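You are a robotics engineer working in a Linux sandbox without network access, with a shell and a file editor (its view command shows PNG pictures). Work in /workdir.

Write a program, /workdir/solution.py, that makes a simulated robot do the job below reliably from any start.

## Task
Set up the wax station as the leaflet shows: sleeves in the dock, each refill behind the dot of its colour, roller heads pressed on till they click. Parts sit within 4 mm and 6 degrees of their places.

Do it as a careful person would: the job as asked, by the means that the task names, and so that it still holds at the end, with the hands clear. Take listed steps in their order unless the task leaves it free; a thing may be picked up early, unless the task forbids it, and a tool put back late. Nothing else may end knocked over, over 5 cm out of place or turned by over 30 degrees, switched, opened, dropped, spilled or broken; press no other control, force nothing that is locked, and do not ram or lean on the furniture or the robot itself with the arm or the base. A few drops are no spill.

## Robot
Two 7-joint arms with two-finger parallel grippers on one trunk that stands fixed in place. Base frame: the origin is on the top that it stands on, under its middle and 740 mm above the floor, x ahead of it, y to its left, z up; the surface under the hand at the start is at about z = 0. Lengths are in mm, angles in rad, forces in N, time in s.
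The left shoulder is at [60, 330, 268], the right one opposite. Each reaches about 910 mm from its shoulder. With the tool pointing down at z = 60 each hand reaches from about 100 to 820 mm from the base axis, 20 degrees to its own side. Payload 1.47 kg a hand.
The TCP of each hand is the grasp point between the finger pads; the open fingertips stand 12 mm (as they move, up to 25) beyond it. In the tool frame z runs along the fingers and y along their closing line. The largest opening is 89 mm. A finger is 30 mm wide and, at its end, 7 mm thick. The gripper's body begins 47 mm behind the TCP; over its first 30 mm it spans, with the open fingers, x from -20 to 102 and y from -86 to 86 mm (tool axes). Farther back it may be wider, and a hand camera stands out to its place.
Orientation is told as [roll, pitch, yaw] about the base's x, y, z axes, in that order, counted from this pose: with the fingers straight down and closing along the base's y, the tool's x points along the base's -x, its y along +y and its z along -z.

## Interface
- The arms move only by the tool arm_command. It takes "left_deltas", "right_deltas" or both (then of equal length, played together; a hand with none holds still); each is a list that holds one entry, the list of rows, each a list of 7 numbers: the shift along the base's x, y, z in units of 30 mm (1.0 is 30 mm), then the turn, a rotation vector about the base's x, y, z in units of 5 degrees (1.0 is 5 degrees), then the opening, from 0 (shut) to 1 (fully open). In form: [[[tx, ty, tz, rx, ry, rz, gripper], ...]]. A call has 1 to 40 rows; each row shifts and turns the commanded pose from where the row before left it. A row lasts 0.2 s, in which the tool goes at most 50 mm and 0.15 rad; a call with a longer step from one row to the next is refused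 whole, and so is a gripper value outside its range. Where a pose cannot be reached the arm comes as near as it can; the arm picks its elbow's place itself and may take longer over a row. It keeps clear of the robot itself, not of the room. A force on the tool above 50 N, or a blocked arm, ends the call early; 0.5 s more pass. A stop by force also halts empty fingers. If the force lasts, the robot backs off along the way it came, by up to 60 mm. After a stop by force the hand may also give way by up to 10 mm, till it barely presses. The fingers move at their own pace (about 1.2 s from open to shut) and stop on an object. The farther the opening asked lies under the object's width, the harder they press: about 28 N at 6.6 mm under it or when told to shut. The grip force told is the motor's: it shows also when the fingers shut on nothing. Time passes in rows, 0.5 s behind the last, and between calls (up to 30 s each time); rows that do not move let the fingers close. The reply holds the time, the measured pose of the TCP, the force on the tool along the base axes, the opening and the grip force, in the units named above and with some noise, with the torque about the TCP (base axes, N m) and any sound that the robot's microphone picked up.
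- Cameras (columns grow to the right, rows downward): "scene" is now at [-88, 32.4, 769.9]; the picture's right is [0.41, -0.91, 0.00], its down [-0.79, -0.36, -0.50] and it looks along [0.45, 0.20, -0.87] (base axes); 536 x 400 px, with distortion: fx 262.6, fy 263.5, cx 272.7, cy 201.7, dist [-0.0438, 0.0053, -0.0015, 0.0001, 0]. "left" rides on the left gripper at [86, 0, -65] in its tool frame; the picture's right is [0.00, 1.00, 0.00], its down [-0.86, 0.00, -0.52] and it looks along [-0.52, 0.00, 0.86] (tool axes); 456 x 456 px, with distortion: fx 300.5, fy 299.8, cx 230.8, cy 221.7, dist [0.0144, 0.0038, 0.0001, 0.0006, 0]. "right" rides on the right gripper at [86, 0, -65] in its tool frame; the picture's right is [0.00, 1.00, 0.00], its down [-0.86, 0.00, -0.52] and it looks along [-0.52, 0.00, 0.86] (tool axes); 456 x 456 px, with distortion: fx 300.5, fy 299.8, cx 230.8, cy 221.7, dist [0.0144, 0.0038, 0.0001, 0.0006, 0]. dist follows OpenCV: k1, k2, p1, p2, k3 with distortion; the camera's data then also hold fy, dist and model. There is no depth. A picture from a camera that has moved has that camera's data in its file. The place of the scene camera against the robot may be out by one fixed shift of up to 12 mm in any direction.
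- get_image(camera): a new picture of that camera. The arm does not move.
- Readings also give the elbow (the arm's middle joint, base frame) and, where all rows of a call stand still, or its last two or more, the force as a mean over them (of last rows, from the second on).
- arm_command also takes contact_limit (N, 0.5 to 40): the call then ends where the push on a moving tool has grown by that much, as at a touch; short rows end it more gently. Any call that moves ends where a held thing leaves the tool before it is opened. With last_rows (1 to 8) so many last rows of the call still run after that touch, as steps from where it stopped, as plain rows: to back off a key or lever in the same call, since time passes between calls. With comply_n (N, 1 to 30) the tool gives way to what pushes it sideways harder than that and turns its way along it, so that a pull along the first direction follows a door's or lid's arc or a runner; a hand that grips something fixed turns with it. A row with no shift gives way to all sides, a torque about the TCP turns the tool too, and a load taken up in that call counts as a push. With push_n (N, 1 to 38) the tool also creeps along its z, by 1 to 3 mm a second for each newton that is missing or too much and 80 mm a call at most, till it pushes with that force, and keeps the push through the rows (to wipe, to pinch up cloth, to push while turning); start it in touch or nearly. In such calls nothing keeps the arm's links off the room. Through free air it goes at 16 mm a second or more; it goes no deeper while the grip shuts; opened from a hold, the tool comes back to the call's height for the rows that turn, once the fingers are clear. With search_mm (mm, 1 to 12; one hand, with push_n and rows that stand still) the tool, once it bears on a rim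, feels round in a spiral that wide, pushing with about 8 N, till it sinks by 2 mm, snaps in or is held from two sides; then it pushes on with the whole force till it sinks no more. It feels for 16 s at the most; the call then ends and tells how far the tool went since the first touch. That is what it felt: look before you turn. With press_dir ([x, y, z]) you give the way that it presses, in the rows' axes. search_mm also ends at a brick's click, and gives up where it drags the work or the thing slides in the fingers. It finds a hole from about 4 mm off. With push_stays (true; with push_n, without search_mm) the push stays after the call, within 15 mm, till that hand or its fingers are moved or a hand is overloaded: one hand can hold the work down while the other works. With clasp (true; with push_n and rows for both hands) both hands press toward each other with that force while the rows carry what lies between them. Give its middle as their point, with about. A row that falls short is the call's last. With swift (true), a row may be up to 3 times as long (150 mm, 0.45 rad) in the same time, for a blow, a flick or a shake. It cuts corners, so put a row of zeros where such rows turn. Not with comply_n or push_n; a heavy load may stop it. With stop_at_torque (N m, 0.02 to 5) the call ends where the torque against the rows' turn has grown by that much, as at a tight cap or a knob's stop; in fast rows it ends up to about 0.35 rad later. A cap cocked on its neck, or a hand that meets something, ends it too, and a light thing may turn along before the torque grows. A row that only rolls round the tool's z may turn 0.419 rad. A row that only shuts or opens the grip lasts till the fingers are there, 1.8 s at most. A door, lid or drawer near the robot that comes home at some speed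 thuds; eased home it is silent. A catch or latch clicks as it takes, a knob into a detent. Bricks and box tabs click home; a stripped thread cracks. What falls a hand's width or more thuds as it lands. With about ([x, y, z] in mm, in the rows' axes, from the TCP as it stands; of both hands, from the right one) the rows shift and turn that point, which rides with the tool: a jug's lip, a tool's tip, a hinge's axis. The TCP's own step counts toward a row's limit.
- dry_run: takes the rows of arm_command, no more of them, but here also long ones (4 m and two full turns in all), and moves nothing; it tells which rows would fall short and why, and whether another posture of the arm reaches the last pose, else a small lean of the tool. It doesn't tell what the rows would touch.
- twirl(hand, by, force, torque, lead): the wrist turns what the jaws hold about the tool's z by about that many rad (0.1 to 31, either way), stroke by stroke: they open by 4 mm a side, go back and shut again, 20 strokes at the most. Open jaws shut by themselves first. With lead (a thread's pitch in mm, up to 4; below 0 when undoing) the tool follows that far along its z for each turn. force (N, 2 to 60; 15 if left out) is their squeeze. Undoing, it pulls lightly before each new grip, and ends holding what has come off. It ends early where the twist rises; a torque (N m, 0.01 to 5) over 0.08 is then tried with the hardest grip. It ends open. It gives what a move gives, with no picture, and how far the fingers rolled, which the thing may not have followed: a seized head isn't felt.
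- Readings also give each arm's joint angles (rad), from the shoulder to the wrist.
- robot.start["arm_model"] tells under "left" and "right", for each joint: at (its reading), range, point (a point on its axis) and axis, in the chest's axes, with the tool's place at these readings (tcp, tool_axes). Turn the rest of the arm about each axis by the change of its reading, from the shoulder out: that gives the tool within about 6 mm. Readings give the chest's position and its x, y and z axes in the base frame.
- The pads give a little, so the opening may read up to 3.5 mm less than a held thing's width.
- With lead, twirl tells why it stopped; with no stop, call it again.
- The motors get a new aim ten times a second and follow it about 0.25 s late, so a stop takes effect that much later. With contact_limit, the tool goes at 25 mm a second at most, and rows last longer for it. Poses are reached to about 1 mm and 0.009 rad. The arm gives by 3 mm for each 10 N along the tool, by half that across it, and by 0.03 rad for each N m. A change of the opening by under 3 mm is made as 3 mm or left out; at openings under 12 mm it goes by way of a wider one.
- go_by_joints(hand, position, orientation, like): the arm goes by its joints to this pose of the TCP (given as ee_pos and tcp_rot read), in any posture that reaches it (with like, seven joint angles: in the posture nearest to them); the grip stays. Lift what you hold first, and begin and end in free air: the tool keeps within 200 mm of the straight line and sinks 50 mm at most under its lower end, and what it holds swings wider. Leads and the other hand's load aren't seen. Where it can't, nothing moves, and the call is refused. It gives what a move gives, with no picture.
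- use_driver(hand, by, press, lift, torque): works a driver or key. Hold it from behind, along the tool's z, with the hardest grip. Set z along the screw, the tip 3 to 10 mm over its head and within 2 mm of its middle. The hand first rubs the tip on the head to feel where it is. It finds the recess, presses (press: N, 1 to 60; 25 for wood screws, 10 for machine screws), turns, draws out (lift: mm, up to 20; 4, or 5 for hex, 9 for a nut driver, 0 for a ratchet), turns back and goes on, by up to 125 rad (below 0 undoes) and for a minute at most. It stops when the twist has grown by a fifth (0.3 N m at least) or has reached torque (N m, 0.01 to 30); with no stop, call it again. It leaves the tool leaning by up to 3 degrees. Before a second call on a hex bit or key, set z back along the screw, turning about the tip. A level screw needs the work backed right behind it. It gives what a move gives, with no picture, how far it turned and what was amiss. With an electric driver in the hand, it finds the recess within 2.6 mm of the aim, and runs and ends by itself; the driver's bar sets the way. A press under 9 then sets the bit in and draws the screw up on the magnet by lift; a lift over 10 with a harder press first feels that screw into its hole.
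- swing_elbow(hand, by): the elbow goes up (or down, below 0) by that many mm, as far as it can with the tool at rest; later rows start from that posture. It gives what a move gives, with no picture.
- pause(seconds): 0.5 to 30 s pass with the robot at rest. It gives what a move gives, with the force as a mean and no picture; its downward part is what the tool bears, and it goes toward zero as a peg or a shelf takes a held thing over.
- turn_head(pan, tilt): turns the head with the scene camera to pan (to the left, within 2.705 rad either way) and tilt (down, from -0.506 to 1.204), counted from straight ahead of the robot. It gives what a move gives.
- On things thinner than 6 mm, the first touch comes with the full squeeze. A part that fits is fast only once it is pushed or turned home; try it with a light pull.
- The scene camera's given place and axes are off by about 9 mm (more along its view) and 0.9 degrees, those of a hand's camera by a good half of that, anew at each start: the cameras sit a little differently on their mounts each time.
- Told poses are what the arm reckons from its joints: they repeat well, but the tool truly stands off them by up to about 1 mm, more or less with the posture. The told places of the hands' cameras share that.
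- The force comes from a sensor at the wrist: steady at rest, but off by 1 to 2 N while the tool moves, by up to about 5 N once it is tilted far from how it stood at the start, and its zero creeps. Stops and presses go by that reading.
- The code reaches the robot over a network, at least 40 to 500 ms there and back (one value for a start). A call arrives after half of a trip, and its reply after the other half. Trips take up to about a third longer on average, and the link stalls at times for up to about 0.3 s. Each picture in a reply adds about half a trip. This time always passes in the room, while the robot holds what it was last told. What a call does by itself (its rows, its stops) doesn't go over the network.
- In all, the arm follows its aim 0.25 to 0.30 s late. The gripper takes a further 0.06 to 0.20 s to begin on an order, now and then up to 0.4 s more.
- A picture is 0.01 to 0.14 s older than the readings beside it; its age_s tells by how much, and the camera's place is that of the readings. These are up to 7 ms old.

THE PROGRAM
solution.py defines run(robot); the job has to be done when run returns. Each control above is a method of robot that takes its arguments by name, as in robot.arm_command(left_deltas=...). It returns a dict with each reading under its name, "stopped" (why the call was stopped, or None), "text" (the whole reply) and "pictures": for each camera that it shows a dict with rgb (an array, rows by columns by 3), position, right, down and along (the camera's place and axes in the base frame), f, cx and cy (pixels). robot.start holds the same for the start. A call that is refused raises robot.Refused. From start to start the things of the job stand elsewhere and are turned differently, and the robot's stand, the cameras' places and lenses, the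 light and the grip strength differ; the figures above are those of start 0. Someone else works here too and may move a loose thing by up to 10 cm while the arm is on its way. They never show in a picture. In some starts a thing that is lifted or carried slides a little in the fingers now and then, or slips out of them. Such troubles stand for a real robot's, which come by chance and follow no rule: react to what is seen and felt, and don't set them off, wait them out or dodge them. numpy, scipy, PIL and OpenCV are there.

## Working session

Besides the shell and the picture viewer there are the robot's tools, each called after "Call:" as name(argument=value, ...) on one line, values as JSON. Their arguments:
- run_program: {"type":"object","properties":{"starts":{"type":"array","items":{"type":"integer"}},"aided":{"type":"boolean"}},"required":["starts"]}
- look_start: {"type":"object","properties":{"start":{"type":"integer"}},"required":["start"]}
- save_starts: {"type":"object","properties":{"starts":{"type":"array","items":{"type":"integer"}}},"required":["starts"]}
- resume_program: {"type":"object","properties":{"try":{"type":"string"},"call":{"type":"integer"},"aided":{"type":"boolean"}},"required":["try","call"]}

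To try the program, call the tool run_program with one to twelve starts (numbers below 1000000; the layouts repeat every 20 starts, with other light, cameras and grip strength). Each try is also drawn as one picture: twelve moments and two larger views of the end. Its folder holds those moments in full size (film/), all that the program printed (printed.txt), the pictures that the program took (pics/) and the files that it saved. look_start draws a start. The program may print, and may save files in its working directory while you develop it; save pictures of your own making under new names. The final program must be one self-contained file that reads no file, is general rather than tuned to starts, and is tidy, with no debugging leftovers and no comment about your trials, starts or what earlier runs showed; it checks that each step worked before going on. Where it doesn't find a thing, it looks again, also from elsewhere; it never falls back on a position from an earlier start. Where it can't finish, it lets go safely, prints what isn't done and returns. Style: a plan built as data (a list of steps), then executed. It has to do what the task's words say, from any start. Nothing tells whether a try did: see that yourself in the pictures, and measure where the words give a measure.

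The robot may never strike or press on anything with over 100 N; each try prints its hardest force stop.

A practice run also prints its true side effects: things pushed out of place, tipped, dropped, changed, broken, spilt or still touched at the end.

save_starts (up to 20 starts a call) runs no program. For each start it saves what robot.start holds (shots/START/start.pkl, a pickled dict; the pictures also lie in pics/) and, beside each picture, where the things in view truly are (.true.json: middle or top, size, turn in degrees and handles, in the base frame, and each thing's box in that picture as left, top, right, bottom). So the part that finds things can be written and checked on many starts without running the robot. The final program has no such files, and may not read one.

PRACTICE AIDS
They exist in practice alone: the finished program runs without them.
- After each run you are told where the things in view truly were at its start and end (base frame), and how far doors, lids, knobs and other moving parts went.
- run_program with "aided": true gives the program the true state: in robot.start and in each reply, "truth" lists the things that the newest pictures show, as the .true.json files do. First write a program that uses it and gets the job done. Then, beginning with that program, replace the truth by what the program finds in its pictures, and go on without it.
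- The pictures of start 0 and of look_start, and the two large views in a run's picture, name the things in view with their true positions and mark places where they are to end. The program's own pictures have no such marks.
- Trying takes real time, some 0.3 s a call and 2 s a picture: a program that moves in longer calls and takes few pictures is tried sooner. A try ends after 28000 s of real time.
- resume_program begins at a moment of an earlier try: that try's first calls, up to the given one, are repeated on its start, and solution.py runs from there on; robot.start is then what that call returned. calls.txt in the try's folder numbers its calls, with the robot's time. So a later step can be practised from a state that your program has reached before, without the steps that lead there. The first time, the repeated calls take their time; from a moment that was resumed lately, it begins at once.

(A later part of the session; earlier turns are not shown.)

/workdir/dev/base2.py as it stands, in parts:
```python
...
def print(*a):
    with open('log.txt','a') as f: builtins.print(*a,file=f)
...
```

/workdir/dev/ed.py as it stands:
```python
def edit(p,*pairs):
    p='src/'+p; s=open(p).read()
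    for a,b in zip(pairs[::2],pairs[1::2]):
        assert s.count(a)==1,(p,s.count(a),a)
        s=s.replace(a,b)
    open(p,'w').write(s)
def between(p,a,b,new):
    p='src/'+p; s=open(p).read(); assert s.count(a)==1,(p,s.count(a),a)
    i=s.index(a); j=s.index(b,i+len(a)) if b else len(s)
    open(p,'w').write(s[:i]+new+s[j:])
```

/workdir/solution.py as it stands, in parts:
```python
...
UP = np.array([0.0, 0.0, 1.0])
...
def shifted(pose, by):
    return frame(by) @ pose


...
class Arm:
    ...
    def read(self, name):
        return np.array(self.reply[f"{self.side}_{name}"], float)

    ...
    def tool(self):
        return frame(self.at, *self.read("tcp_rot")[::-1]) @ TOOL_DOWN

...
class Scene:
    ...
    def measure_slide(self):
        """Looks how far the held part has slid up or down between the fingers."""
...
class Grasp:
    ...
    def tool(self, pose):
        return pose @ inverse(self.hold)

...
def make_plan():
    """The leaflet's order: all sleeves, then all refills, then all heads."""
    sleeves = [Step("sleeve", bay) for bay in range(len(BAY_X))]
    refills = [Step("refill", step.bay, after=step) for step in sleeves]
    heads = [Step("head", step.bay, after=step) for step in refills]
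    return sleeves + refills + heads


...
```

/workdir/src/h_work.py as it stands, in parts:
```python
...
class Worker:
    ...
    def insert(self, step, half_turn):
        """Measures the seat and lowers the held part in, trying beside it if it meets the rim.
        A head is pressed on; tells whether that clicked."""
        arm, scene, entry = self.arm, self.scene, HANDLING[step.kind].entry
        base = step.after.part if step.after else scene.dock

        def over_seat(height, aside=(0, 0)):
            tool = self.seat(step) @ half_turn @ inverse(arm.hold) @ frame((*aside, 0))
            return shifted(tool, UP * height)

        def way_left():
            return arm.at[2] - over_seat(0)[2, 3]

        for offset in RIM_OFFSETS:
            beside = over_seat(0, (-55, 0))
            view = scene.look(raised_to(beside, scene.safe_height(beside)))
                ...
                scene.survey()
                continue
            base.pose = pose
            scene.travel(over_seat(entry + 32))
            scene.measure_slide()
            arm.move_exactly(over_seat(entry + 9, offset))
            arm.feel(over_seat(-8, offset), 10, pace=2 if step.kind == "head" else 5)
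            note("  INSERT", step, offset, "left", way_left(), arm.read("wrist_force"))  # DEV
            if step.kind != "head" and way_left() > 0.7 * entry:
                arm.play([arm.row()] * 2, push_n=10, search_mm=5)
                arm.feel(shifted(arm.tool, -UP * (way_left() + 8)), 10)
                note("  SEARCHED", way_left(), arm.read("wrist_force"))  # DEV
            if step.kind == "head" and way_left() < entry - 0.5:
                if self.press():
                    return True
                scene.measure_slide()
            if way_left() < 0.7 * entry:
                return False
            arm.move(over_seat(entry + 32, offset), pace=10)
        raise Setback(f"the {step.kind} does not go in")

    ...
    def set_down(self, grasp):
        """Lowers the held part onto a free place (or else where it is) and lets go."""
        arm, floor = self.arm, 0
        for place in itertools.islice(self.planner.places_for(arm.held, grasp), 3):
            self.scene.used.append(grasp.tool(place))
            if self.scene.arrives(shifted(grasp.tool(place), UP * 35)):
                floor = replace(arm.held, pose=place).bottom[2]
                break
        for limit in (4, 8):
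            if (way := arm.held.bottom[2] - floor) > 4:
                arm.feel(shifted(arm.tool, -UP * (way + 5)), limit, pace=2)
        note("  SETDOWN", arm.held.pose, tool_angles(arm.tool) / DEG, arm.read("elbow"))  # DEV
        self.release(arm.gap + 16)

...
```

```bash
cd /workdir && python3 - <<'EOF'
exec(open('dev/ed.py').read())
edit('h_work.py',
"shifted(grasp.tool(place), UP * 35)", "shifted(grasp.tool(place), UP * 50)",
"""        base = step.after.part if step.after else scene.dock

        def over_seat""",
"""        base = step.after.part if step.after else scene.dock
        on_rim = entry - 0.5 if step.kind == "head" else 0.7 * entry

        def over_seat""",
"""            if step.kind != "head" and way_left() > 0.7 * entry:
""",
"""            if way_left() > on_rim:
                scene.measure_slide()
            if step.kind != "head" and way_left() > on_rim:
""",
"""step.kind == "head" and way_left() < entry - 0.5:""",
"""step.kind == "head" and way_left() < on_rim:""")
EOF
python3 dev/build.py dev && python3 -c "
import ast;ast.parse(open('/workdir/solution.py').read());print('ok')"; grep -n "on_rim" solution.py; cat dev/build.py
```

```text
1631 lines
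ok
1454:        on_rim = entry - 0.5 if step.kind == "head" else 0.7 * entry
1477:            if way_left() > on_rim:
1479:            if step.kind != "head" and way_left() > on_rim:
1483:            if step.kind == "head" and way_left() < on_rim:
import sys,glob,re
s=''.join(open(f).read() for f in sorted(glob.glob('src/[a-z]_*.py')))
if sys.argv[1]=='final': s=''.join(l for l in s.splitlines(True) if not l.rstrip().endswith('# DEV'))
else:
    s+=open('dev/spy.py').read()
    for f in sys.argv[2:]: s+='\n'+open(f).read()
compile(s,'solution.py','exec'); open('solution.py','w').write(s); print(len(s.splitlines()),'lines')
```

Call:
run_program(starts=[162,163,164,165,166,167,168,169], aided=true)

```text
start 162: the program ran to its end; ended at 630 s after 294 calls; force stops 0; side effects: none; picture: runs/048_start162/film.png
truly, at the start (base frame, mm): wax heater dock middle [349.0, 135.0, 23.0], turned -91.0 degrees; heater sleeve middle [308.0, 540.0, 56.0], turned 38.0 degrees; honey wax refill middle [360.0, -140.0, 66.0], turned -90.0 degrees; heater sleeve middle [320.0, 420.0, 56.0], turned -90.0 degrees; aloe wax refill middle [360.0, -212.0, 66.0], turned -90.0 degrees; heater sleeve middle [320.0, 332.0, 56.0], turned -90.0 degrees; berry wax refill middle [360.0, -68.0, 66.0], turned -90.0 degrees; roller head middle [280.0, -60.0, 21.0], turned -90.0 degrees; roller head middle [280.0, -140.0, 21.0], turned -90.0 degrees; roller head middle [298.0, -235.0, 21.0], turned 76.0 degrees; wax refill board middle [320.0, -140.0, 15.0], turned -90.0 degrees; wax station leaflet middle [582.0, 129.0, 133.0], turned -92.0 degrees; heater sleeve board middle [320.0, 420.0, 3.0], turned -90.0 degrees
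truly, at the end (base frame, mm): wax heater dock middle [349.0, 135.0, 23.0], turned -91.0 degrees; heater sleeve middle [359.0, 213.0, 68.0], turned -92.0 degrees; honey wax refill middle [359.0, 214.0, 88.0], turned -92.0 degrees; heater sleeve middle [356.0, 57.0, 68.0], turned -91.0 degrees; aloe wax refill middle [357.0, 136.0, 88.0], turned -91.0 degrees; heater sleeve middle [357.0, 135.0, 68.0], turned -91.0 degrees; berry wax refill middle [356.0, 58.0, 88.0], turned -91.0 degrees; roller head middle [359.0, 214.0, 153.0], turned -92.0 degrees; roller head middle [357.0, 136.0, 153.0], turned -91.0 degrees; roller head middle [357.0, 58.0, 153.0], turned 88.0 degrees; heater sleeve board middle [320.0, 420.0, 3.0], turned -90.0 degrees

start 163: the program ran to its end; ended at 502 s after 292 calls; force stops 0; side effects: none; picture: runs/048_start163/film.png
truly, at the start (base frame, mm): wax heater dock middle [335.0, 175.0, 23.0], turned -79.0 degrees; heater sleeve middle [306.0, 563.0, 56.0], turned 151.0 degrees; honey wax refill middle [369.0, -100.0, 66.0], turned -85.0 degrees; heater sleeve middle [320.0, 470.0, 56.0], turned -90.0 degrees; aloe wax refill middle [375.0, -172.0, 66.0], turned -85.0 degrees; heater sleeve middle [317.0, 369.0, 56.0], turned 11.0 degrees; berry wax refill middle [363.0, -29.0, 66.0], turned -85.0 degrees; roller head middle [282.0, -28.0, 21.0], turned -85.0 degrees; roller head middle [289.0, -107.0, 21.0], turned -85.0 degrees; roller head middle [296.0, -187.0, 21.0], turned -85.0 degrees; wax station leaflet middle [558.0, 188.0, 133.0], turned -91.0 degrees; wax refill board middle [329.0, -104.0, 15.0], turned -85.0 degrees; heater sleeve board middle [320.0, 470.0, 3.0], turned -90.0 degrees
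truly, at the end (base frame, mm): wax heater dock middle [336.0, 175.0, 23.0], turned -79.0 degrees; heater sleeve middle [343.0, 178.0, 68.0], turned 101.0 degrees; honey wax refill middle [329.0, 252.0, 88.0], turned -79.0 degrees; heater sleeve middle [358.0, 100.0, 68.0], turned -79.0 degrees; aloe wax refill middle [343.0, 178.0, 88.0], turned -79.0 degrees; heater sleeve middle [329.0, 253.0, 68.0], turned -79.0 degrees; berry wax refill middle [358.0, 101.0, 88.0], turned -78.0 degrees; roller head middle [329.0, 252.0, 153.0], turned -78.0 degrees; roller head middle [343.0, 178.0, 153.0], turned -79.0 degrees; roller head middle [358.0, 101.0, 153.0], turned -79.0 degrees; heater sleeve board middle [320.0, 470.0, 3.0], turned -90.0 degrees

start 164: the program ran to its end; ended at 629 s after 334 calls; force stops 0; side effects: none; picture: runs/048_start164/film.png
truly, at the start (base frame, mm): wax heater dock middle [383.0, 184.0, 23.0], turned -95.0 degrees; heater sleeve middle [295.0, 554.0, 56.0], turned -76.0 degrees; honey wax refill middle [360.0, -90.0, 66.0], turned -90.0 degrees; heater sleeve middle [326.0, 484.0, 56.0], turned 12.0 degrees; aloe wax refill middle [360.0, -162.0, 66.0], turned -90.0 degrees; heater sleeve middle [337.0, 383.0, 56.0], turned -76.0 degrees; berry wax refill middle [360.0, -18.0, 66.0], turned -90.0 degrees; roller head middle [280.0, -10.0, 21.0], turned -90.0 degrees; roller head middle [280.0, -90.0, 21.0], turned -90.0 degrees; roller head middle [280.0, -170.0, 21.0], turned -90.0 degrees; wax station leaflet middle [567.0, 144.0, 133.0], turned -89.0 degrees; wax refill board middle [320.0, -90.0, 15.0], turned -90.0 degrees; heater sleeve board middle [316.0, 469.0, 3.0], turned -76.0 degrees
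truly, at the end (base frame, mm): wax heater dock middle [383.0, 184.0, 23.0], turned -95.0 degrees; heater sleeve middle [385.0, 105.0, 68.0], turned -95.0 degrees; honey wax refill middle [398.0, 262.0, 88.0], turned -95.0 degrees; heater sleeve middle [391.0, 184.0, 68.0], turned -95.0 degrees; aloe wax refill middle [392.0, 185.0, 88.0], turned -95.0 degrees; heater sleeve middle [398.0, 262.0, 68.0], turned -95.0 degrees; berry wax refill middle [386.0, 106.0, 88.0], turned -95.0 degrees; roller head middle [386.0, 106.0, 153.0], turned -95.0 degrees; roller head middle [398.0, 262.0, 153.0], turned -95.0 degrees; roller head middle [392.0, 185.0, 153.0], turned -94.0 degrees; heater sleeve board middle [316.0, 469.0, 3.0], turned -76.0 degrees
Setback with the head in bay 1: the head is no longer where it was.

start 165: the program ran to its end; ended at 521 s after 293 calls; force stops 0; side effects: none; picture: runs/048_start165/film.png
truly, at the start (base frame, mm): wax heater dock middle [398.0, 134.0, 23.0], turned -92.0 degrees; heater sleeve middle [320.0, 508.0, 56.0], turned -90.0 degrees; honey wax refill middle [360.0, -140.0, 66.0], turned -90.0 degrees; heater sleeve middle [320.0, 420.0, 56.0], turned -90.0 degrees; aloe wax refill middle [360.0, -212.0, 66.0], turned -90.0 degrees; heater sleeve middle [320.0, 332.0, 56.0], turned -90.0 degrees; berry wax refill middle [360.0, -68.0, 66.0], turned -90.0 degrees; roller head middle [280.0, -60.0, 21.0], turned -90.0 degrees; roller head middle [280.0, -140.0, 21.0], turned -90.0 degrees; roller head middle [280.0, -220.0, 21.0], turned -90.0 degrees; wax station leaflet middle [573.0, 173.0, 133.0], turned -89.0 degrees; wax refill board middle [320.0, -140.0, 15.0], turned -90.0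 degrees; heater sleeve board middle [320.0, 420.0, 3.0], turned -90.0 degrees
truly, at the end (base frame, mm): wax heater dock middle [398.0, 134.0, 23.0], turned -92.0 degrees; heater sleeve middle [404.0, 55.0, 68.0], turned 88.0 degrees; honey wax refill middle [409.0, 213.0, 88.0], turned -92.0 degrees; heater sleeve middle [407.0, 133.0, 68.0], turned -92.0 degrees; aloe wax refill middle [407.0, 134.0, 88.0], turned -92.0 degrees; heater sleeve middle [410.0, 212.0, 68.0], turned -92.0 degrees; berry wax refill middle [403.0, 56.0, 88.0], turned -92.0 degrees; roller head middle [409.0, 213.0, 153.0], turned -93.0 degrees; roller head middle [407.0, 134.0, 153.0], turned -92.0 degrees; roller head middle [403.0, 56.0, 153.0], turned -92.0 degrees; heater sleeve board middle [320.0, 420.0, 3.0], turned -90.0 degrees

start 166: the program ran to its end; ended at 635 s after 311 calls; force stops 0; side effects: none; picture: runs/048_start166/film.png
truly, at the start (base frame, mm): wax heater dock middle [399.0, 136.0, 23.0], turned -94.0 degrees; heater sleeve middle [320.0, 508.0, 56.0], turned -90.0 degrees; honey wax refill middle [360.0, -140.0, 66.0], turned -90.0 degrees; heater sleeve middle [301.0, 410.0, 56.0], turned 75.0 degrees; aloe wax refill middle [360.0, -212.0, 66.0], turned -90.0 degrees; heater sleeve middle [320.0, 332.0, 56.0], turned -90.0 degrees; berry wax refill middle [360.0, -68.0, 66.0], turned -90.0 degrees; roller head middle [280.0, -60.0, 21.0], turned -90.0 degrees; roller head middle [269.0, -130.0, 21.0], turned 2.0 degrees; roller head middle [280.0, -220.0, 21.0], turned -90.0 degrees; wax station leaflet middle [567.0, 108.0, 133.0], turned -90.0 degrees; wax refill board middle [320.0, -140.0, 15.0], turned -90.0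 degrees; heater sleeve board middle [320.0, 420.0, 3.0], turned -90.0 degrees
truly, at the end (base frame, mm): wax heater dock middle [399.0, 136.0, 23.0], turned -94.0 degrees; heater sleeve middle [408.0, 135.0, 68.0], turned 86.0 degrees; honey wax refill middle [413.0, 213.0, 88.0], turned -94.0 degrees; heater sleeve middle [402.0, 57.0, 68.0], turned -94.0 degrees; aloe wax refill middle [408.0, 135.0, 88.0], turned -94.0 degrees; heater sleeve middle [413.0, 213.0, 68.0], turned -94.0 degrees; berry wax refill middle [402.0, 58.0, 88.0], turned -94.0 degrees; roller head middle [413.0, 213.0, 153.0], turned -94.0 degrees; roller head middle [402.0, 58.0, 153.0], turned 86.0 degrees; roller head middle [408.0, 135.0, 153.0], turned -95.0 degrees; heater sleeve board middle [320.0, 420.0, 3.0], turned -90.0 degrees
Setback with the refill in bay 1: it slipped out of the fingers.

start 167: the program ran to its end; ended at 502 s after 289 calls; force stops 0; side effects: none; picture: runs/048_start167/film.png
truly, at the start (base frame, mm): wax heater dock middle [346.0, 184.0, 23.0], turned -85.0 degrees; heater sleeve middle [305.0, 549.0, 56.0], turned 5.0 degrees; honey wax refill middle [360.0, -90.0, 66.0], turned -90.0 degrees; heater sleeve middle [320.0, 470.0, 56.0], turned -90.0 degrees; aloe wax refill middle [360.0, -162.0, 66.0], turned -90.0 degrees; heater sleeve middle [321.0, 362.0, 56.0], turned 105.0 degrees; berry wax refill middle [360.0, -18.0, 66.0], turned -90.0 degrees; roller head middle [280.0, -10.0, 21.0], turned -90.0 degrees; roller head middle [291.0, -86.0, 21.0], turned 85.0 degrees; roller head middle [280.0, -170.0, 21.0], turned -90.0 degrees; wax station leaflet middle [530.0, 174.0, 133.0], turned -92.0 degrees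; wax refill board middle [320.0, -90.0, 15.0], turned -90.0 degrees
truly, at the end (base frame, mm): wax heater dock middle [346.0, 184.0, 23.0], turned -85.0 degrees; heater sleeve middle [347.0, 262.0, 68.0], turned -85.0 degrees; honey wax refill middle [347.0, 263.0, 88.0], turned -84.0 degrees; heater sleeve middle [361.0, 108.0, 68.0], turned -85.0 degrees; aloe wax refill middle [354.0, 186.0, 88.0], turned -85.0 degrees; heater sleeve middle [354.0, 186.0, 68.0], turned 95.0 degrees; berry wax refill middle [361.0, 109.0, 88.0], turned -86.0 degrees; roller head middle [354.0, 186.0, 153.0], turned -85.0 degrees; roller head middle [347.0, 263.0, 153.0], turned 96.0 degrees; roller head middle [361.0, 109.0, 154.0], turned -87.0 degrees; heater sleeve board middle [320.0, 470.0, 3.0], turned -90.0 degrees

start 168: the program ran to its end; ended at 572 s after 285 calls; force stops 0; side effects: none; picture: runs/048_start168/film.png
truly, at the start (base frame, mm): wax heater dock middle [338.0, 187.0, 23.0], turned -89.0 degrees; heater sleeve middle [305.0, 568.0, 56.0], turned -89.0 degrees; honey wax refill middle [360.0, -90.0, 66.0], turned -90.0 degrees; heater sleeve middle [321.0, 489.0, 56.0], turned -95.0 degrees; aloe wax refill middle [360.0, -162.0, 66.0], turned -90.0 degrees; heater sleeve middle [306.0, 380.0, 56.0], turned -129.0 degrees; berry wax refill middle [360.0, -18.0, 66.0], turned -90.0 degrees; roller head middle [280.0, -10.0, 21.0], turned -90.0 degrees; roller head middle [280.0, -90.0, 21.0], turned -90.0 degrees; roller head middle [280.0, -170.0, 21.0], turned -90.0 degrees; wax station leaflet middle [551.0, 250.0, 133.0], turned -94.0 degrees; wax refill board middle [320.0, -90.0, 15.0], turned -90.0 degrees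; heater sleeve board middle [306.0, 480.0, 3.0], turned -89.0 degrees
truly, at the end (base frame, mm): wax heater dock middle [338.0, 187.0, 23.0], turned -89.0 degrees; heater sleeve middle [347.0, 188.0, 68.0], turned 91.0 degrees; honey wax refill middle [345.0, 264.0, 88.0], turned -89.0 degrees; heater sleeve middle [349.0, 108.0, 68.0], turned 91.0 degrees; aloe wax refill middle [346.0, 188.0, 88.0], turned -88.0 degrees; heater sleeve middle [345.0, 265.0, 68.0], turned 91.0 degrees; berry wax refill middle [348.0, 109.0, 88.0], turned -88.0 degrees; roller head middle [345.0, 264.0, 153.0], turned -88.0 degrees; roller head middle [346.0, 188.0, 153.0], turned -88.0 degrees; roller head middle [348.0, 109.0, 153.0], turned -88.0 degrees; heater sleeve board middle [306.0, 480.0, 3.0], turned -89.0 degrees

start 169: the program ran to its end; ended at 536 s after 311 calls; force stops 0; side effects: none; picture: runs/048_start169/film.png
truly, at the start (base frame, mm): wax heater dock middle [331.0, 192.0, 23.0], turned -96.0 degrees; heater sleeve middle [316.0, 562.0, 56.0], turned -88.0 degrees; honey wax refill middle [360.0, -90.0, 66.0], turned -90.0 degrees; heater sleeve middle [302.0, 484.0, 56.0], turned 170.0 degrees; aloe wax refill middle [360.0, -162.0, 66.0], turned -90.0 degrees; heater sleeve middle [323.0, 386.0, 56.0], turned -88.0 degrees; berry wax refill middle [360.0, -18.0, 66.0], turned -90.0 degrees; roller head middle [280.0, -10.0, 21.0], turned -90.0 degrees; roller head middle [280.0, -90.0, 21.0], turned -90.0 degrees; roller head middle [280.0, -170.0, 21.0], turned -90.0 degrees; wax station leaflet middle [543.0, 267.0, 133.0], turned -97.0 degrees; wax refill board middle [320.0, -90.0, 15.0], turned -90.0 degrees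; heater sleeve board middle [320.0, 474.0, 3.0], turned -88.0 degrees
truly, at the end (base frame, mm): wax heater dock middle [331.0, 192.0, 23.0], turned -96.0 degrees; heater sleeve middle [330.0, 115.0, 68.0], turned 84.0 degrees; honey wax refill middle [349.0, 269.0, 88.0], turned -96.0 degrees; heater sleeve middle [348.0, 269.0, 68.0], turned 84.0 degrees; aloe wax refill middle [339.0, 193.0, 88.0], turned -96.0 degrees; heater sleeve middle [339.0, 192.0, 68.0], turned -96.0 degrees; berry wax refill middle [330.0, 115.0, 88.0], turned -96.0 degrees; roller head middle [349.0, 269.0, 153.0], turned -97.0 degrees; roller head middle [339.0, 193.0, 153.0], turned -97.0 degrees; roller head middle [330.0, 115.0, 153.0], turned -97.0 degrees; heater sleeve board middle [320.0, 474.0, 3.0], turned -88.0 degrees
Setback with the refill in bay 2: it slipped out of the fingers.
```

```bash
cd /workdir && python3 dev/build.py final && awk 'length>100' solution.py; grep -nE "DEV|note\(|trace\(|Spy|truth|open\(|pickle" solution.py; python3 -m pyflakes solution.py 2>&1 | head; cp solution.py final_v3.py; rm -rf src_v3; cp -r src src_v3; python3 -c "
import importlib.util,sys
s=importlib.util.spec_from_file_location('solution','solution.py'); m=importlib.util.module_from_spec(s); sys.modules['solution']=m; s.loader.exec_module(m); print([str(x) for x in m.make_plan()])"
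```

```text
1558 lines
python3.13: No module named pyflakes
['sleeve in bay 1', 'sleeve in bay 2', 'sleeve in bay 3', 'refill in bay 1', 'refill in bay 2', 'refill in bay 3', 'head in bay 1', 'head in bay 2', 'head in bay 3']
```

```bash
cd /workdir && cat src/c_view.py src/d_search.py
```

```text
# ---------------------------------------------------------------- seeing

def lookup(image, pixels):
    """The image's values at pixel places, 0 outside of it."""
    flat = pixels.reshape(-1, 2).astype(np.float32)
    rows = np.resize(flat, (len(flat) // 1000 + 1, 1000, 2))
    values = cv2.remap(image, rows, None, cv2.INTER_LINEAR).reshape(-1, *image.shape[2:])
    return values[:len(flat)].reshape(pixels.shape[:-1] + image.shape[2:])


class Camera:
    """What has been learnt about a hand camera."""

    def __init__(self):
        self.calibrated = False
        self.mount = np.eye(4)      # the correction to its told pose
        self.white = np.zeros(2)    # the tint that it gives to a white thing


class View:
    """A hand camera's picture. in_front: the fingers and what they hold, as solids with poses."""

    def __init__(self, picture, camera, in_front):
        self.picture, self.camera, self.in_front = picture, camera, in_front
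        self.told = frame(picture["position"])
        self.told[:3, :3] = np.transpose([picture[k] for k in ("right", "down", "along")])
        rgb = cv2.GaussianBlur(np.asarray(picture["rgb"], np.float32), (0, 0), 0.7)
        self.rgb = rgb / max(float(np.percentile(rgb, 90)), 1)
        tone = np.log(self.rgb + 0.2)
        self.tone = tone - 0.5 * tone.mean(2, keepdims=True)

    @property
    def eye(self):
        return (self.told @ self.camera.mount)[:3, 3]

    def project(self, points):
        p = self.picture
        q = apply(inverse(self.told @ self.camera.mount), points)
        depth = np.maximum(q[..., 2], 1)
        x, y = (q[..., 0] / depth).clip(-2, 2), (q[..., 1] / depth).clip(-2, 2)
        k1, k2, p1, p2, k3 = p.get("dist", np.zeros(5))
        r = x * x + y * y
        gain = 1 + r * (k1 + r * (k2 + r * k3))
        u = x * gain + 2 * p1 * x * y + p2 * (r + 2 * x * x)
        v = y * gain + 2 * p2 * x * y + p1 * (r + 2 * y * y)
        return np.stack([p["f"] * u + p["cx"], p.get("fy", p["f"]) * v + p["cy"]], -1)

    def sees(self, points, others=(), margin=2.0):
        """Which points are in the picture and not behind the fingers or the other things."""
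        pixels = self.project(points)
        seen = ((pixels > 4) & (pixels < np.array(self.rgb.shape[1::-1]) - 5)).all(-1)
        bodies = self.in_front + [(s, t.pose) for t in others for s in t.shape.solids]
        for solid, pose in bodies:
            back = inverse(pose)
            seen[seen] = ~solid.hides(apply(back, self.eye), apply(back, points[seen]), margin)
        return seen

    def tints(self, points, others=()):
        """Red over green and yellow over blue, at those of the points that are seen."""
        pixels = self.project(points)
        logs = np.log(lookup(self.rgb, pixels) + 0.03)[self.sees(points, others)]
        return logs @ [[1, 0.5], [-1, 0.5], [0, -1]]


def nearest(views, point):
    """The four pictures that show a point from nearest by."""
    showing = [view for view in views if view.sees(point[None])[0]]
    return sorted(showing, key=lambda view: norm(view.eye - point))[:4]


def edge_pieces(shape, pose, eye):
    """The shape's edges as seen from a point, cut into short pieces: their two ends."""
    eye = apply(inverse(pose), eye)
    groups = [(solid.outline(eye), solid) for solid in shape.solids]
    for points, normal in shape.marks:
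        if normal @ (eye - points[0]) > 0.2 * norm(eye - points[0]):
            groups.append((np.stack([points, np.roll(points, 1, 0)], 1), shape.solids[0]))
    spacing, pieces = 4 + shape.size[0] / 25, []
    for edges, owner in groups:
        length = norm(edges[:, 1] - edges[:, 0])
        count = np.where(length > 1.5, np.ceil(length / spacing), 0).astype(int)
        which = np.repeat(np.arange(len(edges)), count)
        place = np.arange(len(which)) - (np.cumsum(count) - count)[which]
        share = ((place[:, None] + [0, 1]) / count[which, None])[..., None]
        cut = edges[which, :1] * (1 - share) + edges[which, 1:] * share
        for solid in shape.solids:
            if solid is not owner:
                cut = cut[~solid.hides(eye, cut.mean(1), -0.1)]
        pieces.append(cut)
    return apply(pose, np.vstack(pieces))


def find_edges(view, shape, pose, others, reach):
    """For each piece of edge: how it shifts (px) with the pose, the offsets (px) and strengths
    of the best picture edges within reach (mm) of it, its weight, and the pixels to a mm."""
    pieces = edge_pieces(shape, pose, view.eye)
    pieces = pieces[view.sees(pieces.mean(1), others)]
    middle, ends = pieces.mean(1), view.project(pieces)
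    along = ends[:, 1] - ends[:, 0]
    across = along[:, ::-1] * [1, -1] / (norm(along)[:, None] + 1e-9)
    scale = view.picture["f"] / norm(middle - view.eye)
    span = np.clip(reach * scale, 3, 24)
    steps = np.arange(-1 - span.max(initial=3), 1.1 + span.max(initial=3), 0.5)
    on_edge = ends[:, :1] + along[:, None] * np.linspace(0.1, 0.9, 5)[:, None]
    pixels = on_edge[:, :, None] + across[:, None, None] * steps[:, None]
    profile = lookup(view.tone, pixels.clip(0, np.array(view.rgb.shape[1::-1]) - 1)).mean(1)
    slope = norm(profile[:, 2:] - profile[:, :-2])
    before, here, after = slope[:, :-2], slope[:, 1:-1], slope[:, 2:]
    offset = steps[2:-2] + 0.25 * (before - after) / np.minimum(before - 2 * here + after, -1e-9)
    peak = here * ((here > before) & (here >= after) & (np.abs(offset) < span[:, None]))
    best = np.argsort(-peak, 1)[:, :4]
    peak, offset = np.take_along_axis(peak, best, 1), np.take_along_axis(offset, best, 1)
    strength = peak ** 2 / (peak ** 2 + 0.015 ** 2) * np.sqrt(peak / (peak[:, :1] + 1e-9))
    shift = np.stack([np.sum((view.project(middle + d) - view.project(middle)) * across, 1)
                      for d in np.eye(3) * 0.1], 1) / 0.1
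    change = np.hstack([shift, np.cross(middle - apply(pose, UP * shape.size[2] / 2), shift)])
    return change, offset.clip(-99, 99), strength, np.minimum(norm(along) / 6, 1), scale


def nudged(pose, shape, step):
    """The pose shifted, and turned about the thing's middle, by a step of six numbers."""
    middle = apply(pose, UP * shape.size[2] / 2)
    move = frame(middle + step[:3])
    move[:3, :3] = Rotation.from_rotvec(step[3:]).as_matrix()
    return move @ frame(-middle) @ pose


def both_ways(pose, shape):
    """The pose, and the pose after a half turn on the face that the thing rests on."""
    axis = pose[:3, np.abs(pose[2, :3]).argmax()]
    return pose, nudged(pose, shape, np.r_[0, 0, 0, np.pi * axis])


def stripe_ends(views, pose):
    """How red the pictures are where the stripes of a sleeve in this pose end, near its opening."""
    def ends(side):
        return apply(pose, list(itertools.product((-13, 13), [19 * side], (71, 76, 81))))

    sides = [np.sign(apply(inverse(pose), view.eye)[1]) for view in views]
    reds = np.concatenate([view.tints(ends(side))[:, 0] for view, side in zip(views, sides)])
    return reds.sum() / max(len(reds), 1)


def fit(views, shape, guess, play, others=(), reach=6.0, axes=np.eye(3)):
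    """The pose near the guess that fits the pictures best, and the share of edges that agree.
    play: how far it may shift (mm) along and turn (degrees) about the axes."""
    if not views:
        return guess, 0.0
    basis = np.kron(np.diag([1, DEG]), axes) * play
    pose, total = guess, np.zeros(6)
    for wide in (reach, reach / 2, 1.5):
        found = [find_edges(view, shape, pose, others, wide) for view in views]
        change, offset, strength, weight, scale = map(np.concatenate, zip(*found))
        if weight.sum() < 5:
            return guess, 0.0
        change, step = change @ basis, np.zeros(6)
        for share in np.geomspace(0.6, 0.15, 10):
            sigma = np.maximum(share * wide * scale, 0.7)
            miss = offset - (change @ step)[:, None]
            match = strength * np.exp(-0.5 * (miss / sigma[:, None]) ** 2)
            trust = match / (match.sum(1, keepdims=True) + 0.2) * (weight / sigma ** 2)[:, None]
            step = np.linalg.solve(change.T @ (change * trust.sum(1, keepdims=True)) + np.eye(6),
                                   change.T @ (trust * offset).sum(1) - total)
        total = total + step
        pose = nudged(guess, shape, basis @ total)
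    return pose, float(match.max(1) @ weight / weight.sum())


def best_fit(fits):
    return max(fits, key=lambda found: found[1])


class TopMap:
    """Pictures laid flat on level planes over an area, leaving out the things already known."""
    DIRECTIONS = 12

    def __init__(self, views, area, known, cell):
        self.views, self.known, self.cell, self.levels = views, known, cell, {}
        axes = [np.arange(low, high, cell) for low, high in zip(*area)]
        self.grid = np.stack(np.meshgrid(*axes, [0.0], indexing="ij"), -1)[:, :, 0]

    def edges(self, z):
        """For each direction, a map of how well the edges at this height agree with it."""
        if z not in self.levels:
            total = count = 0
            points = self.grid + UP * z
            for view in self.views:
                flat = lookup(view.tone, view.project(points))
                seen = view.sees(points[1::3, 1::3], self.known).astype(np.float32)
                seen = cv2.resize(seen, flat.shape[1::-1]) > 0.99
                slope = np.gradient(flat, axis=0) + 1j * np.gradient(flat, axis=1)
                total = total + seen * (slope ** 2).sum(2) / (norm(slope) ** 2 + 0.03 ** 2)
                count = count + seen
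            maps = [np.float32(-part / (count + 0.5)) for part in (total.real, total.imag)]
            self.levels[z] = [cv2.GaussianBlur(m, (0, 0), 0.6) - cv2.blur(m, (15, 15)) / 2
                              for m in maps]
        real, imaginary = self.levels[z]
        turns = np.linspace(0, 2 * np.pi, self.DIRECTIONS, endpoint=False, dtype=np.float32)
        return [real * np.cos(turn) + imaginary * np.sin(turn) for turn in turns]

    def candidates(self, shape, rest, count):
        """The likeliest poses of a shape that rests in the given way."""
        pieces = edge_pieces(shape, rest, UP * 1e5) if shape.telltale is None else shape.telltale
        middle, along = pieces.mean(1), pieces[:, 1] - pieces[:, 0]
        top = round(middle[:, 2].max())
        levels = top + np.round((middle[:, 2] - top) / 7) * 7
        edges = {z: self.edges(z) for z in set(levels)}
        yaws = np.arange(0, 360, 6 if shape.size[0] < 100 else 3) * DEG
        rows, columns = self.grid.shape[:2]
        half = int(norm(middle[:, :2]).max() / self.cell) + 2
        votes = np.zeros((len(yaws), rows + 2 * half, columns + 2 * half), np.float32)
        for vote, yaw in zip(votes, yaws):
            cells = half - np.round(apply(frame(yaw=yaw), middle)[:, :2] / self.cell).astype(int)
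            ways = np.round((heading(along.T) + yaw) / np.pi * self.DIRECTIONS).astype(int)
            for (i, j), way, z, length in zip(cells, ways, levels, norm(along).tolist()):
                vote[i:i + rows, j:j + columns] += length * edges[z][way % self.DIRECTIONS]
        votes = votes[:, half:-half, half:-half].copy()
        for _ in range(count):
            k, i, j = np.unravel_index(votes.argmax(), votes.shape)
            yield frame(self.grid[i, j], yaws[k]) @ rest
            alike = np.abs(wrap(yaws - yaws[k], np.pi)) < 20 * DEG
            votes[alike, max(i - 4, 0):i + 5, max(j - 4, 0):j + 5] = -np.inf

    def guesses(self, parts, supports):
        """Likely poses for each sort among the parts, standing or fallen, at these heights."""
        rests = [(kind, turn) for kind in HANDLING for turn in (frame(), *HANDLING[kind].fallen)]
        for (kind, turn), support in itertools.product(rests, supports):
            wanted, shape = [part for part in parts if part.kind == kind], SHAPES[kind]
            flips = (0,) if turn[2, 2] > 0.9 else (0, np.pi)
            count = (6 + 2 * len(wanted)) // len(flips)
            poses = self.candidates(shape, shape.resting(turn, support), count) if wanted else ()
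            sorts = {part.sort: part for part in wanted}.values()
            for pose, part, flip in itertools.product(poses, sorts, flips):
                yield part, nudged(pose, shape, np.r_[0, 0, 0, UP * flip])
```

Call:
run_program(starts=[220,221,222,223,224,225,226,227,228,229])

```text
start 220: the program ran to its end; ended at 553 s after 314 calls; force stops 0; side effects: none; picture: runs/049_start220/film.png
truly, at the start (base frame, mm): wax heater dock middle [366.0, 193.0, 23.0], turned -73.0 degrees; heater sleeve middle [307.0, 586.0, 56.0], turned -101.0 degrees; honey wax refill middle [360.0, -90.0, 66.0], turned -90.0 degrees; heater sleeve middle [304.0, 477.0, 56.0], turned -95.0 degrees; aloe wax refill middle [360.0, -162.0, 66.0], turned -90.0 degrees; heater sleeve middle [320.0, 382.0, 56.0], turned -90.0 degrees; berry wax refill middle [360.0, -18.0, 66.0], turned -90.0 degrees; roller head middle [280.0, -10.0, 21.0], turned -90.0 degrees; roller head middle [280.0, -90.0, 21.0], turned -90.0 degrees; roller head middle [280.0, -170.0, 21.0], turned -90.0 degrees; wax station leaflet middle [572.0, 220.0, 133.0], turned -93.0 degrees; wax refill board middle [320.0, -90.0, 15.0], turned -90.0 degrees; heater sleeve board middle [320.0, 470.0, 3.0], turned -90.0 degrees
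truly, at the end (base frame, mm): wax heater dock middle [366.0, 193.0, 23.0], turned -73.0 degrees; heater sleeve middle [374.0, 196.0, 68.0], turned 107.0 degrees; honey wax refill middle [350.0, 271.0, 88.0], turned -73.0 degrees; heater sleeve middle [397.0, 121.0, 68.0], turned -73.0 degrees; aloe wax refill middle [374.0, 197.0, 88.0], turned -73.0 degrees; heater sleeve middle [350.0, 271.0, 68.0], turned -73.0 degrees; berry wax refill middle [398.0, 120.0, 88.0], turned -73.0 degrees; roller head middle [349.0, 271.0, 154.0], turned -73.0 degrees; roller head middle [374.0, 197.0, 153.0], turned -72.0 degrees; roller head middle [398.0, 120.0, 153.0], turned -73.0 degrees; heater sleeve board middle [320.0, 470.0, 3.0], turned -90.0 degrees
Setback with the head in bay 2: the head is no longer where it was.

start 221: the program ran to its end; ended at 657 s after 319 calls; force stops 0; side effects: none; picture: runs/049_start221/film.png
truly, at the start (base frame, mm): wax heater dock middle [383.0, 78.0, 23.0], turned -101.0 degrees; heater sleeve middle [320.0, 458.0, 56.0], turned -90.0 degrees; honey wax refill middle [364.0, -201.0, 66.0], turned -90.0 degrees; heater sleeve middle [325.0, 361.0, 56.0], turned -147.0 degrees; aloe wax refill middle [365.0, -273.0, 66.0], turned -90.0 degrees; heater sleeve middle [320.0, 282.0, 56.0], turned -90.0 degrees; berry wax refill middle [364.0, -129.0, 66.0], turned -90.0 degrees; roller head middle [284.0, -122.0, 21.0], turned -90.0 degrees; roller head middle [274.0, -197.0, 21.0], turned -172.0 degrees; roller head middle [291.0, -259.0, 21.0], turned -116.0 degrees; wax station leaflet middle [588.0, 74.0, 133.0], turned -91.0 degrees; wax refill board middle [324.0, -202.0, 15.0], turned -90.0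 degrees
truly, at the end (base frame, mm): wax heater dock middle [383.0, 78.0, 23.0], turned -101.0 degrees; heater sleeve middle [377.0, -1.0, 68.0], turned -101.0 degrees; honey wax refill middle [404.0, 153.0, 88.0], turned -101.0 degrees; heater sleeve middle [392.0, 77.0, 68.0], turned 79.0 degrees; aloe wax refill middle [392.0, 77.0, 88.0], turned -101.0 degrees; heater sleeve middle [405.0, 153.0, 68.0], turned -101.0 degrees; berry wax refill middle [377.0, 0.0, 88.0], turned -101.0 degrees; roller head middle [404.0, 153.0, 153.0], turned -101.0 degrees; roller head middle [392.0, 77.0, 153.0], turned -100.0 degrees; roller head middle [377.0, 0.0, 153.0], turned -100.0 degrees; heater sleeve board middle [320.0, 370.0, 3.0], turned -90.0 degrees
Setback with the head in bay 2: the head is no longer where it was.

start 222: the program ran to its end; ended at 495 s after 285 calls; force stops 0; side effects: none; picture: runs/049_start222/film.png
truly, at the start (base frame, mm): wax heater dock middle [349.0, 135.0, 23.0], turned -91.0 degrees; heater sleeve middle [308.0, 540.0, 56.0], turned 38.0 degrees; honey wax refill middle [360.0, -140.0, 66.0], turned -90.0 degrees; heater sleeve middle [320.0, 420.0, 56.0], turned -90.0 degrees; aloe wax refill middle [360.0, -212.0, 66.0], turned -90.0 degrees; heater sleeve middle [320.0, 332.0, 56.0], turned -90.0 degrees; berry wax refill middle [360.0, -68.0, 66.0], turned -90.0 degrees; roller head middle [280.0, -60.0, 21.0], turned -90.0 degrees; roller head middle [280.0, -140.0, 21.0], turned -90.0 degrees; roller head middle [298.0, -235.0, 21.0], turned 77.0 degrees; wax station leaflet middle [582.0, 129.0, 133.0], turned -92.0 degrees; wax refill board middle [320.0, -140.0, 15.0], turned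 -90.0 degrees; heater sleeve board middle [320.0, 420.0, 3.0], turned -90.0 degrees
truly, at the end (base frame, mm): wax heater dock middle [349.0, 135.0, 23.0], turned -91.0 degrees; heater sleeve middle [359.0, 213.0, 68.0], turned -92.0 degrees; honey wax refill middle [358.0, 214.0, 88.0], turned -92.0 degrees; heater sleeve middle [355.0, 57.0, 68.0], turned -92.0 degrees; aloe wax refill middle [358.0, 136.0, 88.0], turned -91.0 degrees; heater sleeve middle [358.0, 135.0, 68.0], turned -91.0 degrees; berry wax refill middle [355.0, 58.0, 88.0], turned -92.0 degrees; roller head middle [358.0, 214.0, 153.0], turned -92.0 degrees; roller head middle [358.0, 136.0, 153.0], turned -91.0 degrees; roller head middle [355.0, 58.0, 153.0], turned 88.0 degrees; heater sleeve board middle [320.0, 420.0, 3.0], turned -90.0 degrees

start 223: the program ran to its end; ended at 553 s after 313 calls; force stops 0; side effects: none; picture: runs/049_start223/film.png
truly, at the start (base frame, mm): wax heater dock middle [335.0, 175.0, 23.0], turned -79.0 degrees; heater sleeve middle [306.0, 563.0, 56.0], turned 151.0 degrees; honey wax refill middle [369.0, -100.0, 66.0], turned -85.0 degrees; heater sleeve middle [320.0, 470.0, 56.0], turned -90.0 degrees; aloe wax refill middle [375.0, -172.0, 66.0], turned -85.0 degrees; heater sleeve middle [317.0, 369.0, 56.0], turned 11.0 degrees; berry wax refill middle [363.0, -29.0, 66.0], turned -85.0 degrees; roller head middle [282.0, -28.0, 21.0], turned -85.0 degrees; roller head middle [289.0, -107.0, 21.0], turned -85.0 degrees; roller head middle [296.0, -187.0, 21.0], turned -85.0 degrees; wax station leaflet middle [558.0, 188.0, 133.0], turned -91.0 degrees; wax refill board middle [329.0, -104.0, 15.0], turned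 -85.0 degrees; heater sleeve board middle [320.0, 470.0, 3.0], turned -90.0 degrees
truly, at the end (base frame, mm): wax heater dock middle [336.0, 175.0, 23.0], turned -79.0 degrees; heater sleeve middle [329.0, 253.0, 68.0], turned 101.0 degrees; honey wax refill middle [329.0, 254.0, 88.0], turned -79.0 degrees; heater sleeve middle [358.0, 101.0, 68.0], turned -79.0 degrees; aloe wax refill middle [343.0, 178.0, 88.0], turned -79.0 degrees; heater sleeve middle [343.0, 178.0, 68.0], turned -79.0 degrees; berry wax refill middle [358.0, 101.0, 88.0], turned -79.0 degrees; roller head middle [329.0, 254.0, 153.0], turned -79.0 degrees; roller head middle [343.0, 178.0, 153.0], turned -79.0 degrees; roller head middle [358.0, 101.0, 153.0], turned -79.0 degrees; heater sleeve board middle [320.0, 470.0, 3.0], turned -90.0 degrees
Setback with the refill in bay 3: it slipped out of the fingers.

start 224: the program ran to its end; ended at 681 s after 318 calls; force stops 0; side effects: none; picture: runs/049_start224/film.png
truly, at the start (base frame, mm): wax heater dock middle [383.0, 184.0, 23.0], turned -95.0 degrees; heater sleeve middle [295.0, 554.0, 56.0], turned -76.0 degrees; honey wax refill middle [360.0, -90.0, 66.0], turned -90.0 degrees; heater sleeve middle [326.0, 484.0, 56.0], turned 12.0 degrees; aloe wax refill middle [360.0, -162.0, 66.0], turned -90.0 degrees; heater sleeve middle [337.0, 383.0, 56.0], turned -76.0 degrees; berry wax refill middle [360.0, -18.0, 66.0], turned -90.0 degrees; roller head middle [280.0, -10.0, 21.0], turned -90.0 degrees; roller head middle [280.0, -90.0, 21.0], turned -90.0 degrees; roller head middle [280.0, -170.0, 21.0], turned -90.0 degrees; wax station leaflet middle [567.0, 144.0, 133.0], turned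 -89.0 degrees; wax refill board middle [320.0, -90.0, 15.0], turned -90.0 degrees; heater sleeve board middle [316.0, 469.0, 3.0], turned -76.0 degrees
truly, at the end (base frame, mm): wax heater dock middle [383.0, 184.0, 23.0], turned -95.0 degrees; heater sleeve middle [384.0, 106.0, 68.0], turned -95.0 degrees; honey wax refill middle [396.0, 262.0, 88.0], turned -94.0 degrees; heater sleeve middle [390.0, 184.0, 68.0], turned -95.0 degrees; aloe wax refill middle [390.0, 184.0, 88.0], turned -94.0 degrees; heater sleeve middle [397.0, 262.0, 68.0], turned -94.0 degrees; berry wax refill middle [384.0, 106.0, 88.0], turned -95.0 degrees; roller head middle [396.0, 262.0, 153.0], turned -95.0 degrees; roller head middle [390.0, 184.0, 153.0], turned -94.0 degrees; roller head middle [384.0, 106.0, 153.0], turned -95.0 degrees; heater sleeve board middle [316.0, 469.0, 3.0], turned -76.0 degrees
Setback with the refill in bay 3: it slipped out of the fingers.

start 225: the program ran to its end; ended at 501 s after 292 calls; force stops 0; side effects: none; picture: runs/049_start225/film.png
truly, at the start (base frame, mm): wax heater dock middle [398.0, 134.0, 23.0], turned -92.0 degrees; heater sleeve middle [320.0, 508.0, 56.0], turned -90.0 degrees; honey wax refill middle [360.0, -140.0, 66.0], turned -90.0 degrees; heater sleeve middle [320.0, 420.0, 56.0], turned -90.0 degrees; aloe wax refill middle [360.0, -212.0, 66.0], turned -90.0 degrees; heater sleeve middle [320.0, 332.0, 56.0], turned -90.0 degrees; berry wax refill middle [360.0, -68.0, 66.0], turned -90.0 degrees; roller head middle [280.0, -60.0, 21.0], turned -90.0 degrees; roller head middle [280.0, -140.0, 21.0], turned -90.0 degrees; roller head middle [280.0, -220.0, 21.0], turned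 -90.0 degrees; wax station leaflet middle [573.0, 173.0, 133.0], turned -89.0 degrees; wax refill board middle [320.0, -140.0, 15.0], turned -90.0 degrees; heater sleeve board middle [320.0, 420.0, 3.0], turned -90.0 degrees
truly, at the end (base frame, mm): wax heater dock middle [398.0, 134.0, 23.0], turned -92.0 degrees; heater sleeve middle [404.0, 56.0, 68.0], turned -92.0 degrees; honey wax refill middle [409.0, 213.0, 88.0], turned -92.0 degrees; heater sleeve middle [407.0, 134.0, 68.0], turned -92.0 degrees; aloe wax refill middle [407.0, 134.0, 88.0], turned -92.0 degrees; heater sleeve middle [410.0, 212.0, 68.0], turned -92.0 degrees; berry wax refill middle [404.0, 56.0, 88.0], turned -92.0 degrees; roller head middle [409.0, 213.0, 153.0], turned -93.0 degrees; roller head middle [407.0, 134.0, 153.0], turned -92.0 degrees; roller head middle [404.0, 56.0, 153.0], turned -92.0 degrees; heater sleeve board middle [320.0, 420.0, 3.0], turned -90.0 degrees

start 226: the program ran to its end; ended at 498 s after 287 calls; force stops 0; side effects: none; picture: runs/049_start226/film.png
truly, at the start (base frame, mm): wax heater dock middle [399.0, 136.0, 23.0], turned -94.0 degrees; heater sleeve middle [320.0, 508.0, 56.0], turned -90.0 degrees; honey wax refill middle [360.0, -140.0, 66.0], turned -90.0 degrees; heater sleeve middle [301.0, 410.0, 56.0], turned 75.0 degrees; aloe wax refill middle [360.0, -212.0, 66.0], turned -90.0 degrees; heater sleeve middle [320.0, 332.0, 56.0], turned -90.0 degrees; berry wax refill middle [360.0, -68.0, 66.0], turned -90.0 degrees; roller head middle [280.0, -60.0, 21.0], turned -90.0 degrees; roller head middle [269.0, -130.0, 21.0], turned 2.0 degrees; roller head middle [280.0, -220.0, 21.0], turned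 -90.0 degrees; wax station leaflet middle [567.0, 108.0, 133.0], turned -90.0 degrees; wax refill board middle [320.0, -140.0, 15.0], turned -90.0 degrees
truly, at the end (base frame, mm): wax heater dock middle [399.0, 136.0, 23.0], turned -94.0 degrees; heater sleeve middle [407.0, 135.0, 68.0], turned 86.0 degrees; honey wax refill middle [412.0, 215.0, 88.0], turned -95.0 degrees; heater sleeve middle [402.0, 57.0, 68.0], turned -94.0 degrees; aloe wax refill middle [407.0, 135.0, 88.0], turned -94.0 degrees; heater sleeve middle [412.0, 214.0, 68.0], turned -94.0 degrees; berry wax refill middle [402.0, 57.0, 88.0], turned -94.0 degrees; roller head middle [412.0, 215.0, 153.0], turned -94.0 degrees; roller head middle [402.0, 57.0, 153.0], turned 86.0 degrees; roller head middle [407.0, 135.0, 153.0], turned -94.0 degrees; heater sleeve board middle [320.0, 420.0, 3.0], turned -90.0 degrees

start 227: the program ran to its end; ended at 511 s after 280 calls; force stops 0; side effects: none; picture: runs/049_start227/film.png
truly, at the start (base frame, mm): wax heater dock middle [346.0, 184.0, 23.0], turned -85.0 degrees; heater sleeve middle [305.0, 549.0, 56.0], turned 5.0 degrees; honey wax refill middle [360.0, -90.0, 66.0], turned -90.0 degrees; heater sleeve middle [320.0, 470.0, 56.0], turned -90.0 degrees; aloe wax refill middle [360.0, -162.0, 66.0], turned -90.0 degrees; heater sleeve middle [321.0, 362.0, 56.0], turned 105.0 degrees; berry wax refill middle [360.0, -18.0, 66.0], turned -90.0 degrees; roller head middle [280.0, -10.0, 21.0], turned -90.0 degrees; roller head middle [291.0, -86.0, 21.0], turned 85.0 degrees; roller head middle [280.0, -170.0, 21.0], turned -90.0 degrees; wax station leaflet middle [530.0, 174.0, 133.0], turned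 -92.0 degrees; wax refill board middle [320.0, -90.0, 15.0], turned -90.0 degrees
truly, at the end (base frame, mm): wax heater dock middle [346.0, 184.0, 23.0], turned -85.0 degrees; heater sleeve middle [348.0, 263.0, 68.0], turned -85.0 degrees; honey wax refill middle [347.0, 263.0, 88.0], turned -85.0 degrees; heater sleeve middle [361.0, 107.0, 68.0], turned -84.0 degrees; aloe wax refill middle [355.0, 186.0, 88.0], turned -85.0 degrees; heater sleeve middle [354.0, 186.0, 68.0], turned 95.0 degrees; berry wax refill middle [361.0, 107.0, 88.0], turned -84.0 degrees; roller head middle [355.0, 186.0, 153.0], turned -85.0 degrees; roller head middle [347.0, 263.0, 154.0], turned 95.0 degrees; roller head middle [361.0, 107.0, 153.0], turned -84.0 degrees; heater sleeve board middle [320.0, 470.0, 3.0], turned -90.0 degrees

start 228: the program ran to its end; ended at 532 s after 284 calls; force stops 0; side effects: none; picture: runs/049_start228/film.png
truly, at the start (base frame, mm): wax heater dock middle [338.0, 187.0, 23.0], turned -89.0 degrees; heater sleeve middle [305.0, 568.0, 56.0], turned -89.0 degrees; honey wax refill middle [360.0, -90.0, 66.0], turned -90.0 degrees; heater sleeve middle [321.0, 489.0, 56.0], turned -95.0 degrees; aloe wax refill middle [360.0, -162.0, 66.0], turned -90.0 degrees; heater sleeve middle [306.0, 380.0, 56.0], turned -129.0 degrees; berry wax refill middle [360.0, -18.0, 66.0], turned -90.0 degrees; roller head middle [280.0, -10.0, 21.0], turned -90.0 degrees; roller head middle [280.0, -90.0, 21.0], turned -90.0 degrees; roller head middle [280.0, -170.0, 21.0], turned -90.0 degrees; wax station leaflet middle [551.0, 250.0, 133.0], turned -94.0 degrees; wax refill board middle [320.0, -90.0, 15.0], turned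 -90.0 degrees; heater sleeve board middle [306.0, 480.0, 3.0], turned -89.0 degrees
truly, at the end (base frame, mm): wax heater dock middle [338.0, 187.0, 23.0], turned -89.0 degrees; heater sleeve middle [347.0, 186.0, 68.0], turned 91.0 degrees; honey wax refill middle [345.0, 264.0, 88.0], turned -89.0 degrees; heater sleeve middle [348.0, 110.0, 68.0], turned 91.0 degrees; aloe wax refill middle [346.0, 187.0, 88.0], turned -89.0 degrees; heater sleeve middle [345.0, 264.0, 68.0], turned 91.0 degrees; berry wax refill middle [348.0, 110.0, 88.0], turned -89.0 degrees; roller head middle [345.0, 264.0, 154.0], turned -89.0 degrees; roller head middle [348.0, 110.0, 153.0], turned -90.0 degrees; roller head middle [346.0, 187.0, 153.0], turned -88.0 degrees; heater sleeve board middle [306.0, 480.0, 3.0], turned -89.0 degrees

start 229: the program ran to its end; ended at 512 s after 283 calls; force stops 0; side effects: none; picture: runs/049_start229/film.png
truly, at the start (base frame, mm): wax heater dock middle [331.0, 192.0, 23.0], turned -96.0 degrees; heater sleeve middle [316.0, 562.0, 56.0], turned -88.0 degrees; honey wax refill middle [360.0, -90.0, 66.0], turned -90.0 degrees; heater sleeve middle [302.0, 484.0, 56.0], turned 170.0 degrees; aloe wax refill middle [360.0, -162.0, 66.0], turned -90.0 degrees; heater sleeve middle [323.0, 386.0, 56.0], turned -88.0 degrees; berry wax refill middle [360.0, -18.0, 66.0], turned -90.0 degrees; roller head middle [280.0, -10.0, 21.0], turned -90.0 degrees; roller head middle [280.0, -90.0, 21.0], turned -90.0 degrees; roller head middle [280.0, -170.0, 21.0], turned -90.0 degrees; wax station leaflet middle [543.0, 267.0, 133.0], turned -97.0 degrees; wax refill board middle [320.0, -90.0, 15.0], turned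 -90.0 degrees
truly, at the end (base frame, mm): wax heater dock middle [331.0, 192.0, 23.0], turned -96.0 degrees; heater sleeve middle [331.0, 114.0, 68.0], turned -96.0 degrees; honey wax refill middle [349.0, 268.0, 88.0], turned -96.0 degrees; heater sleeve middle [348.0, 268.0, 68.0], turned 84.0 degrees; aloe wax refill middle [339.0, 190.0, 88.0], turned -97.0 degrees; heater sleeve middle [339.0, 191.0, 68.0], turned -97.0 degrees; berry wax refill middle [331.0, 115.0, 88.0], turned -96.0 degrees; roller head middle [349.0, 268.0, 153.0], turned -96.0 degrees; roller head middle [339.0, 190.0, 153.0], turned -97.0 degrees; roller head middle [331.0, 115.0, 153.0], turned -97.0 degrees; heater sleeve board middle [320.0, 474.0, 3.0], turned -88.0 degrees
```

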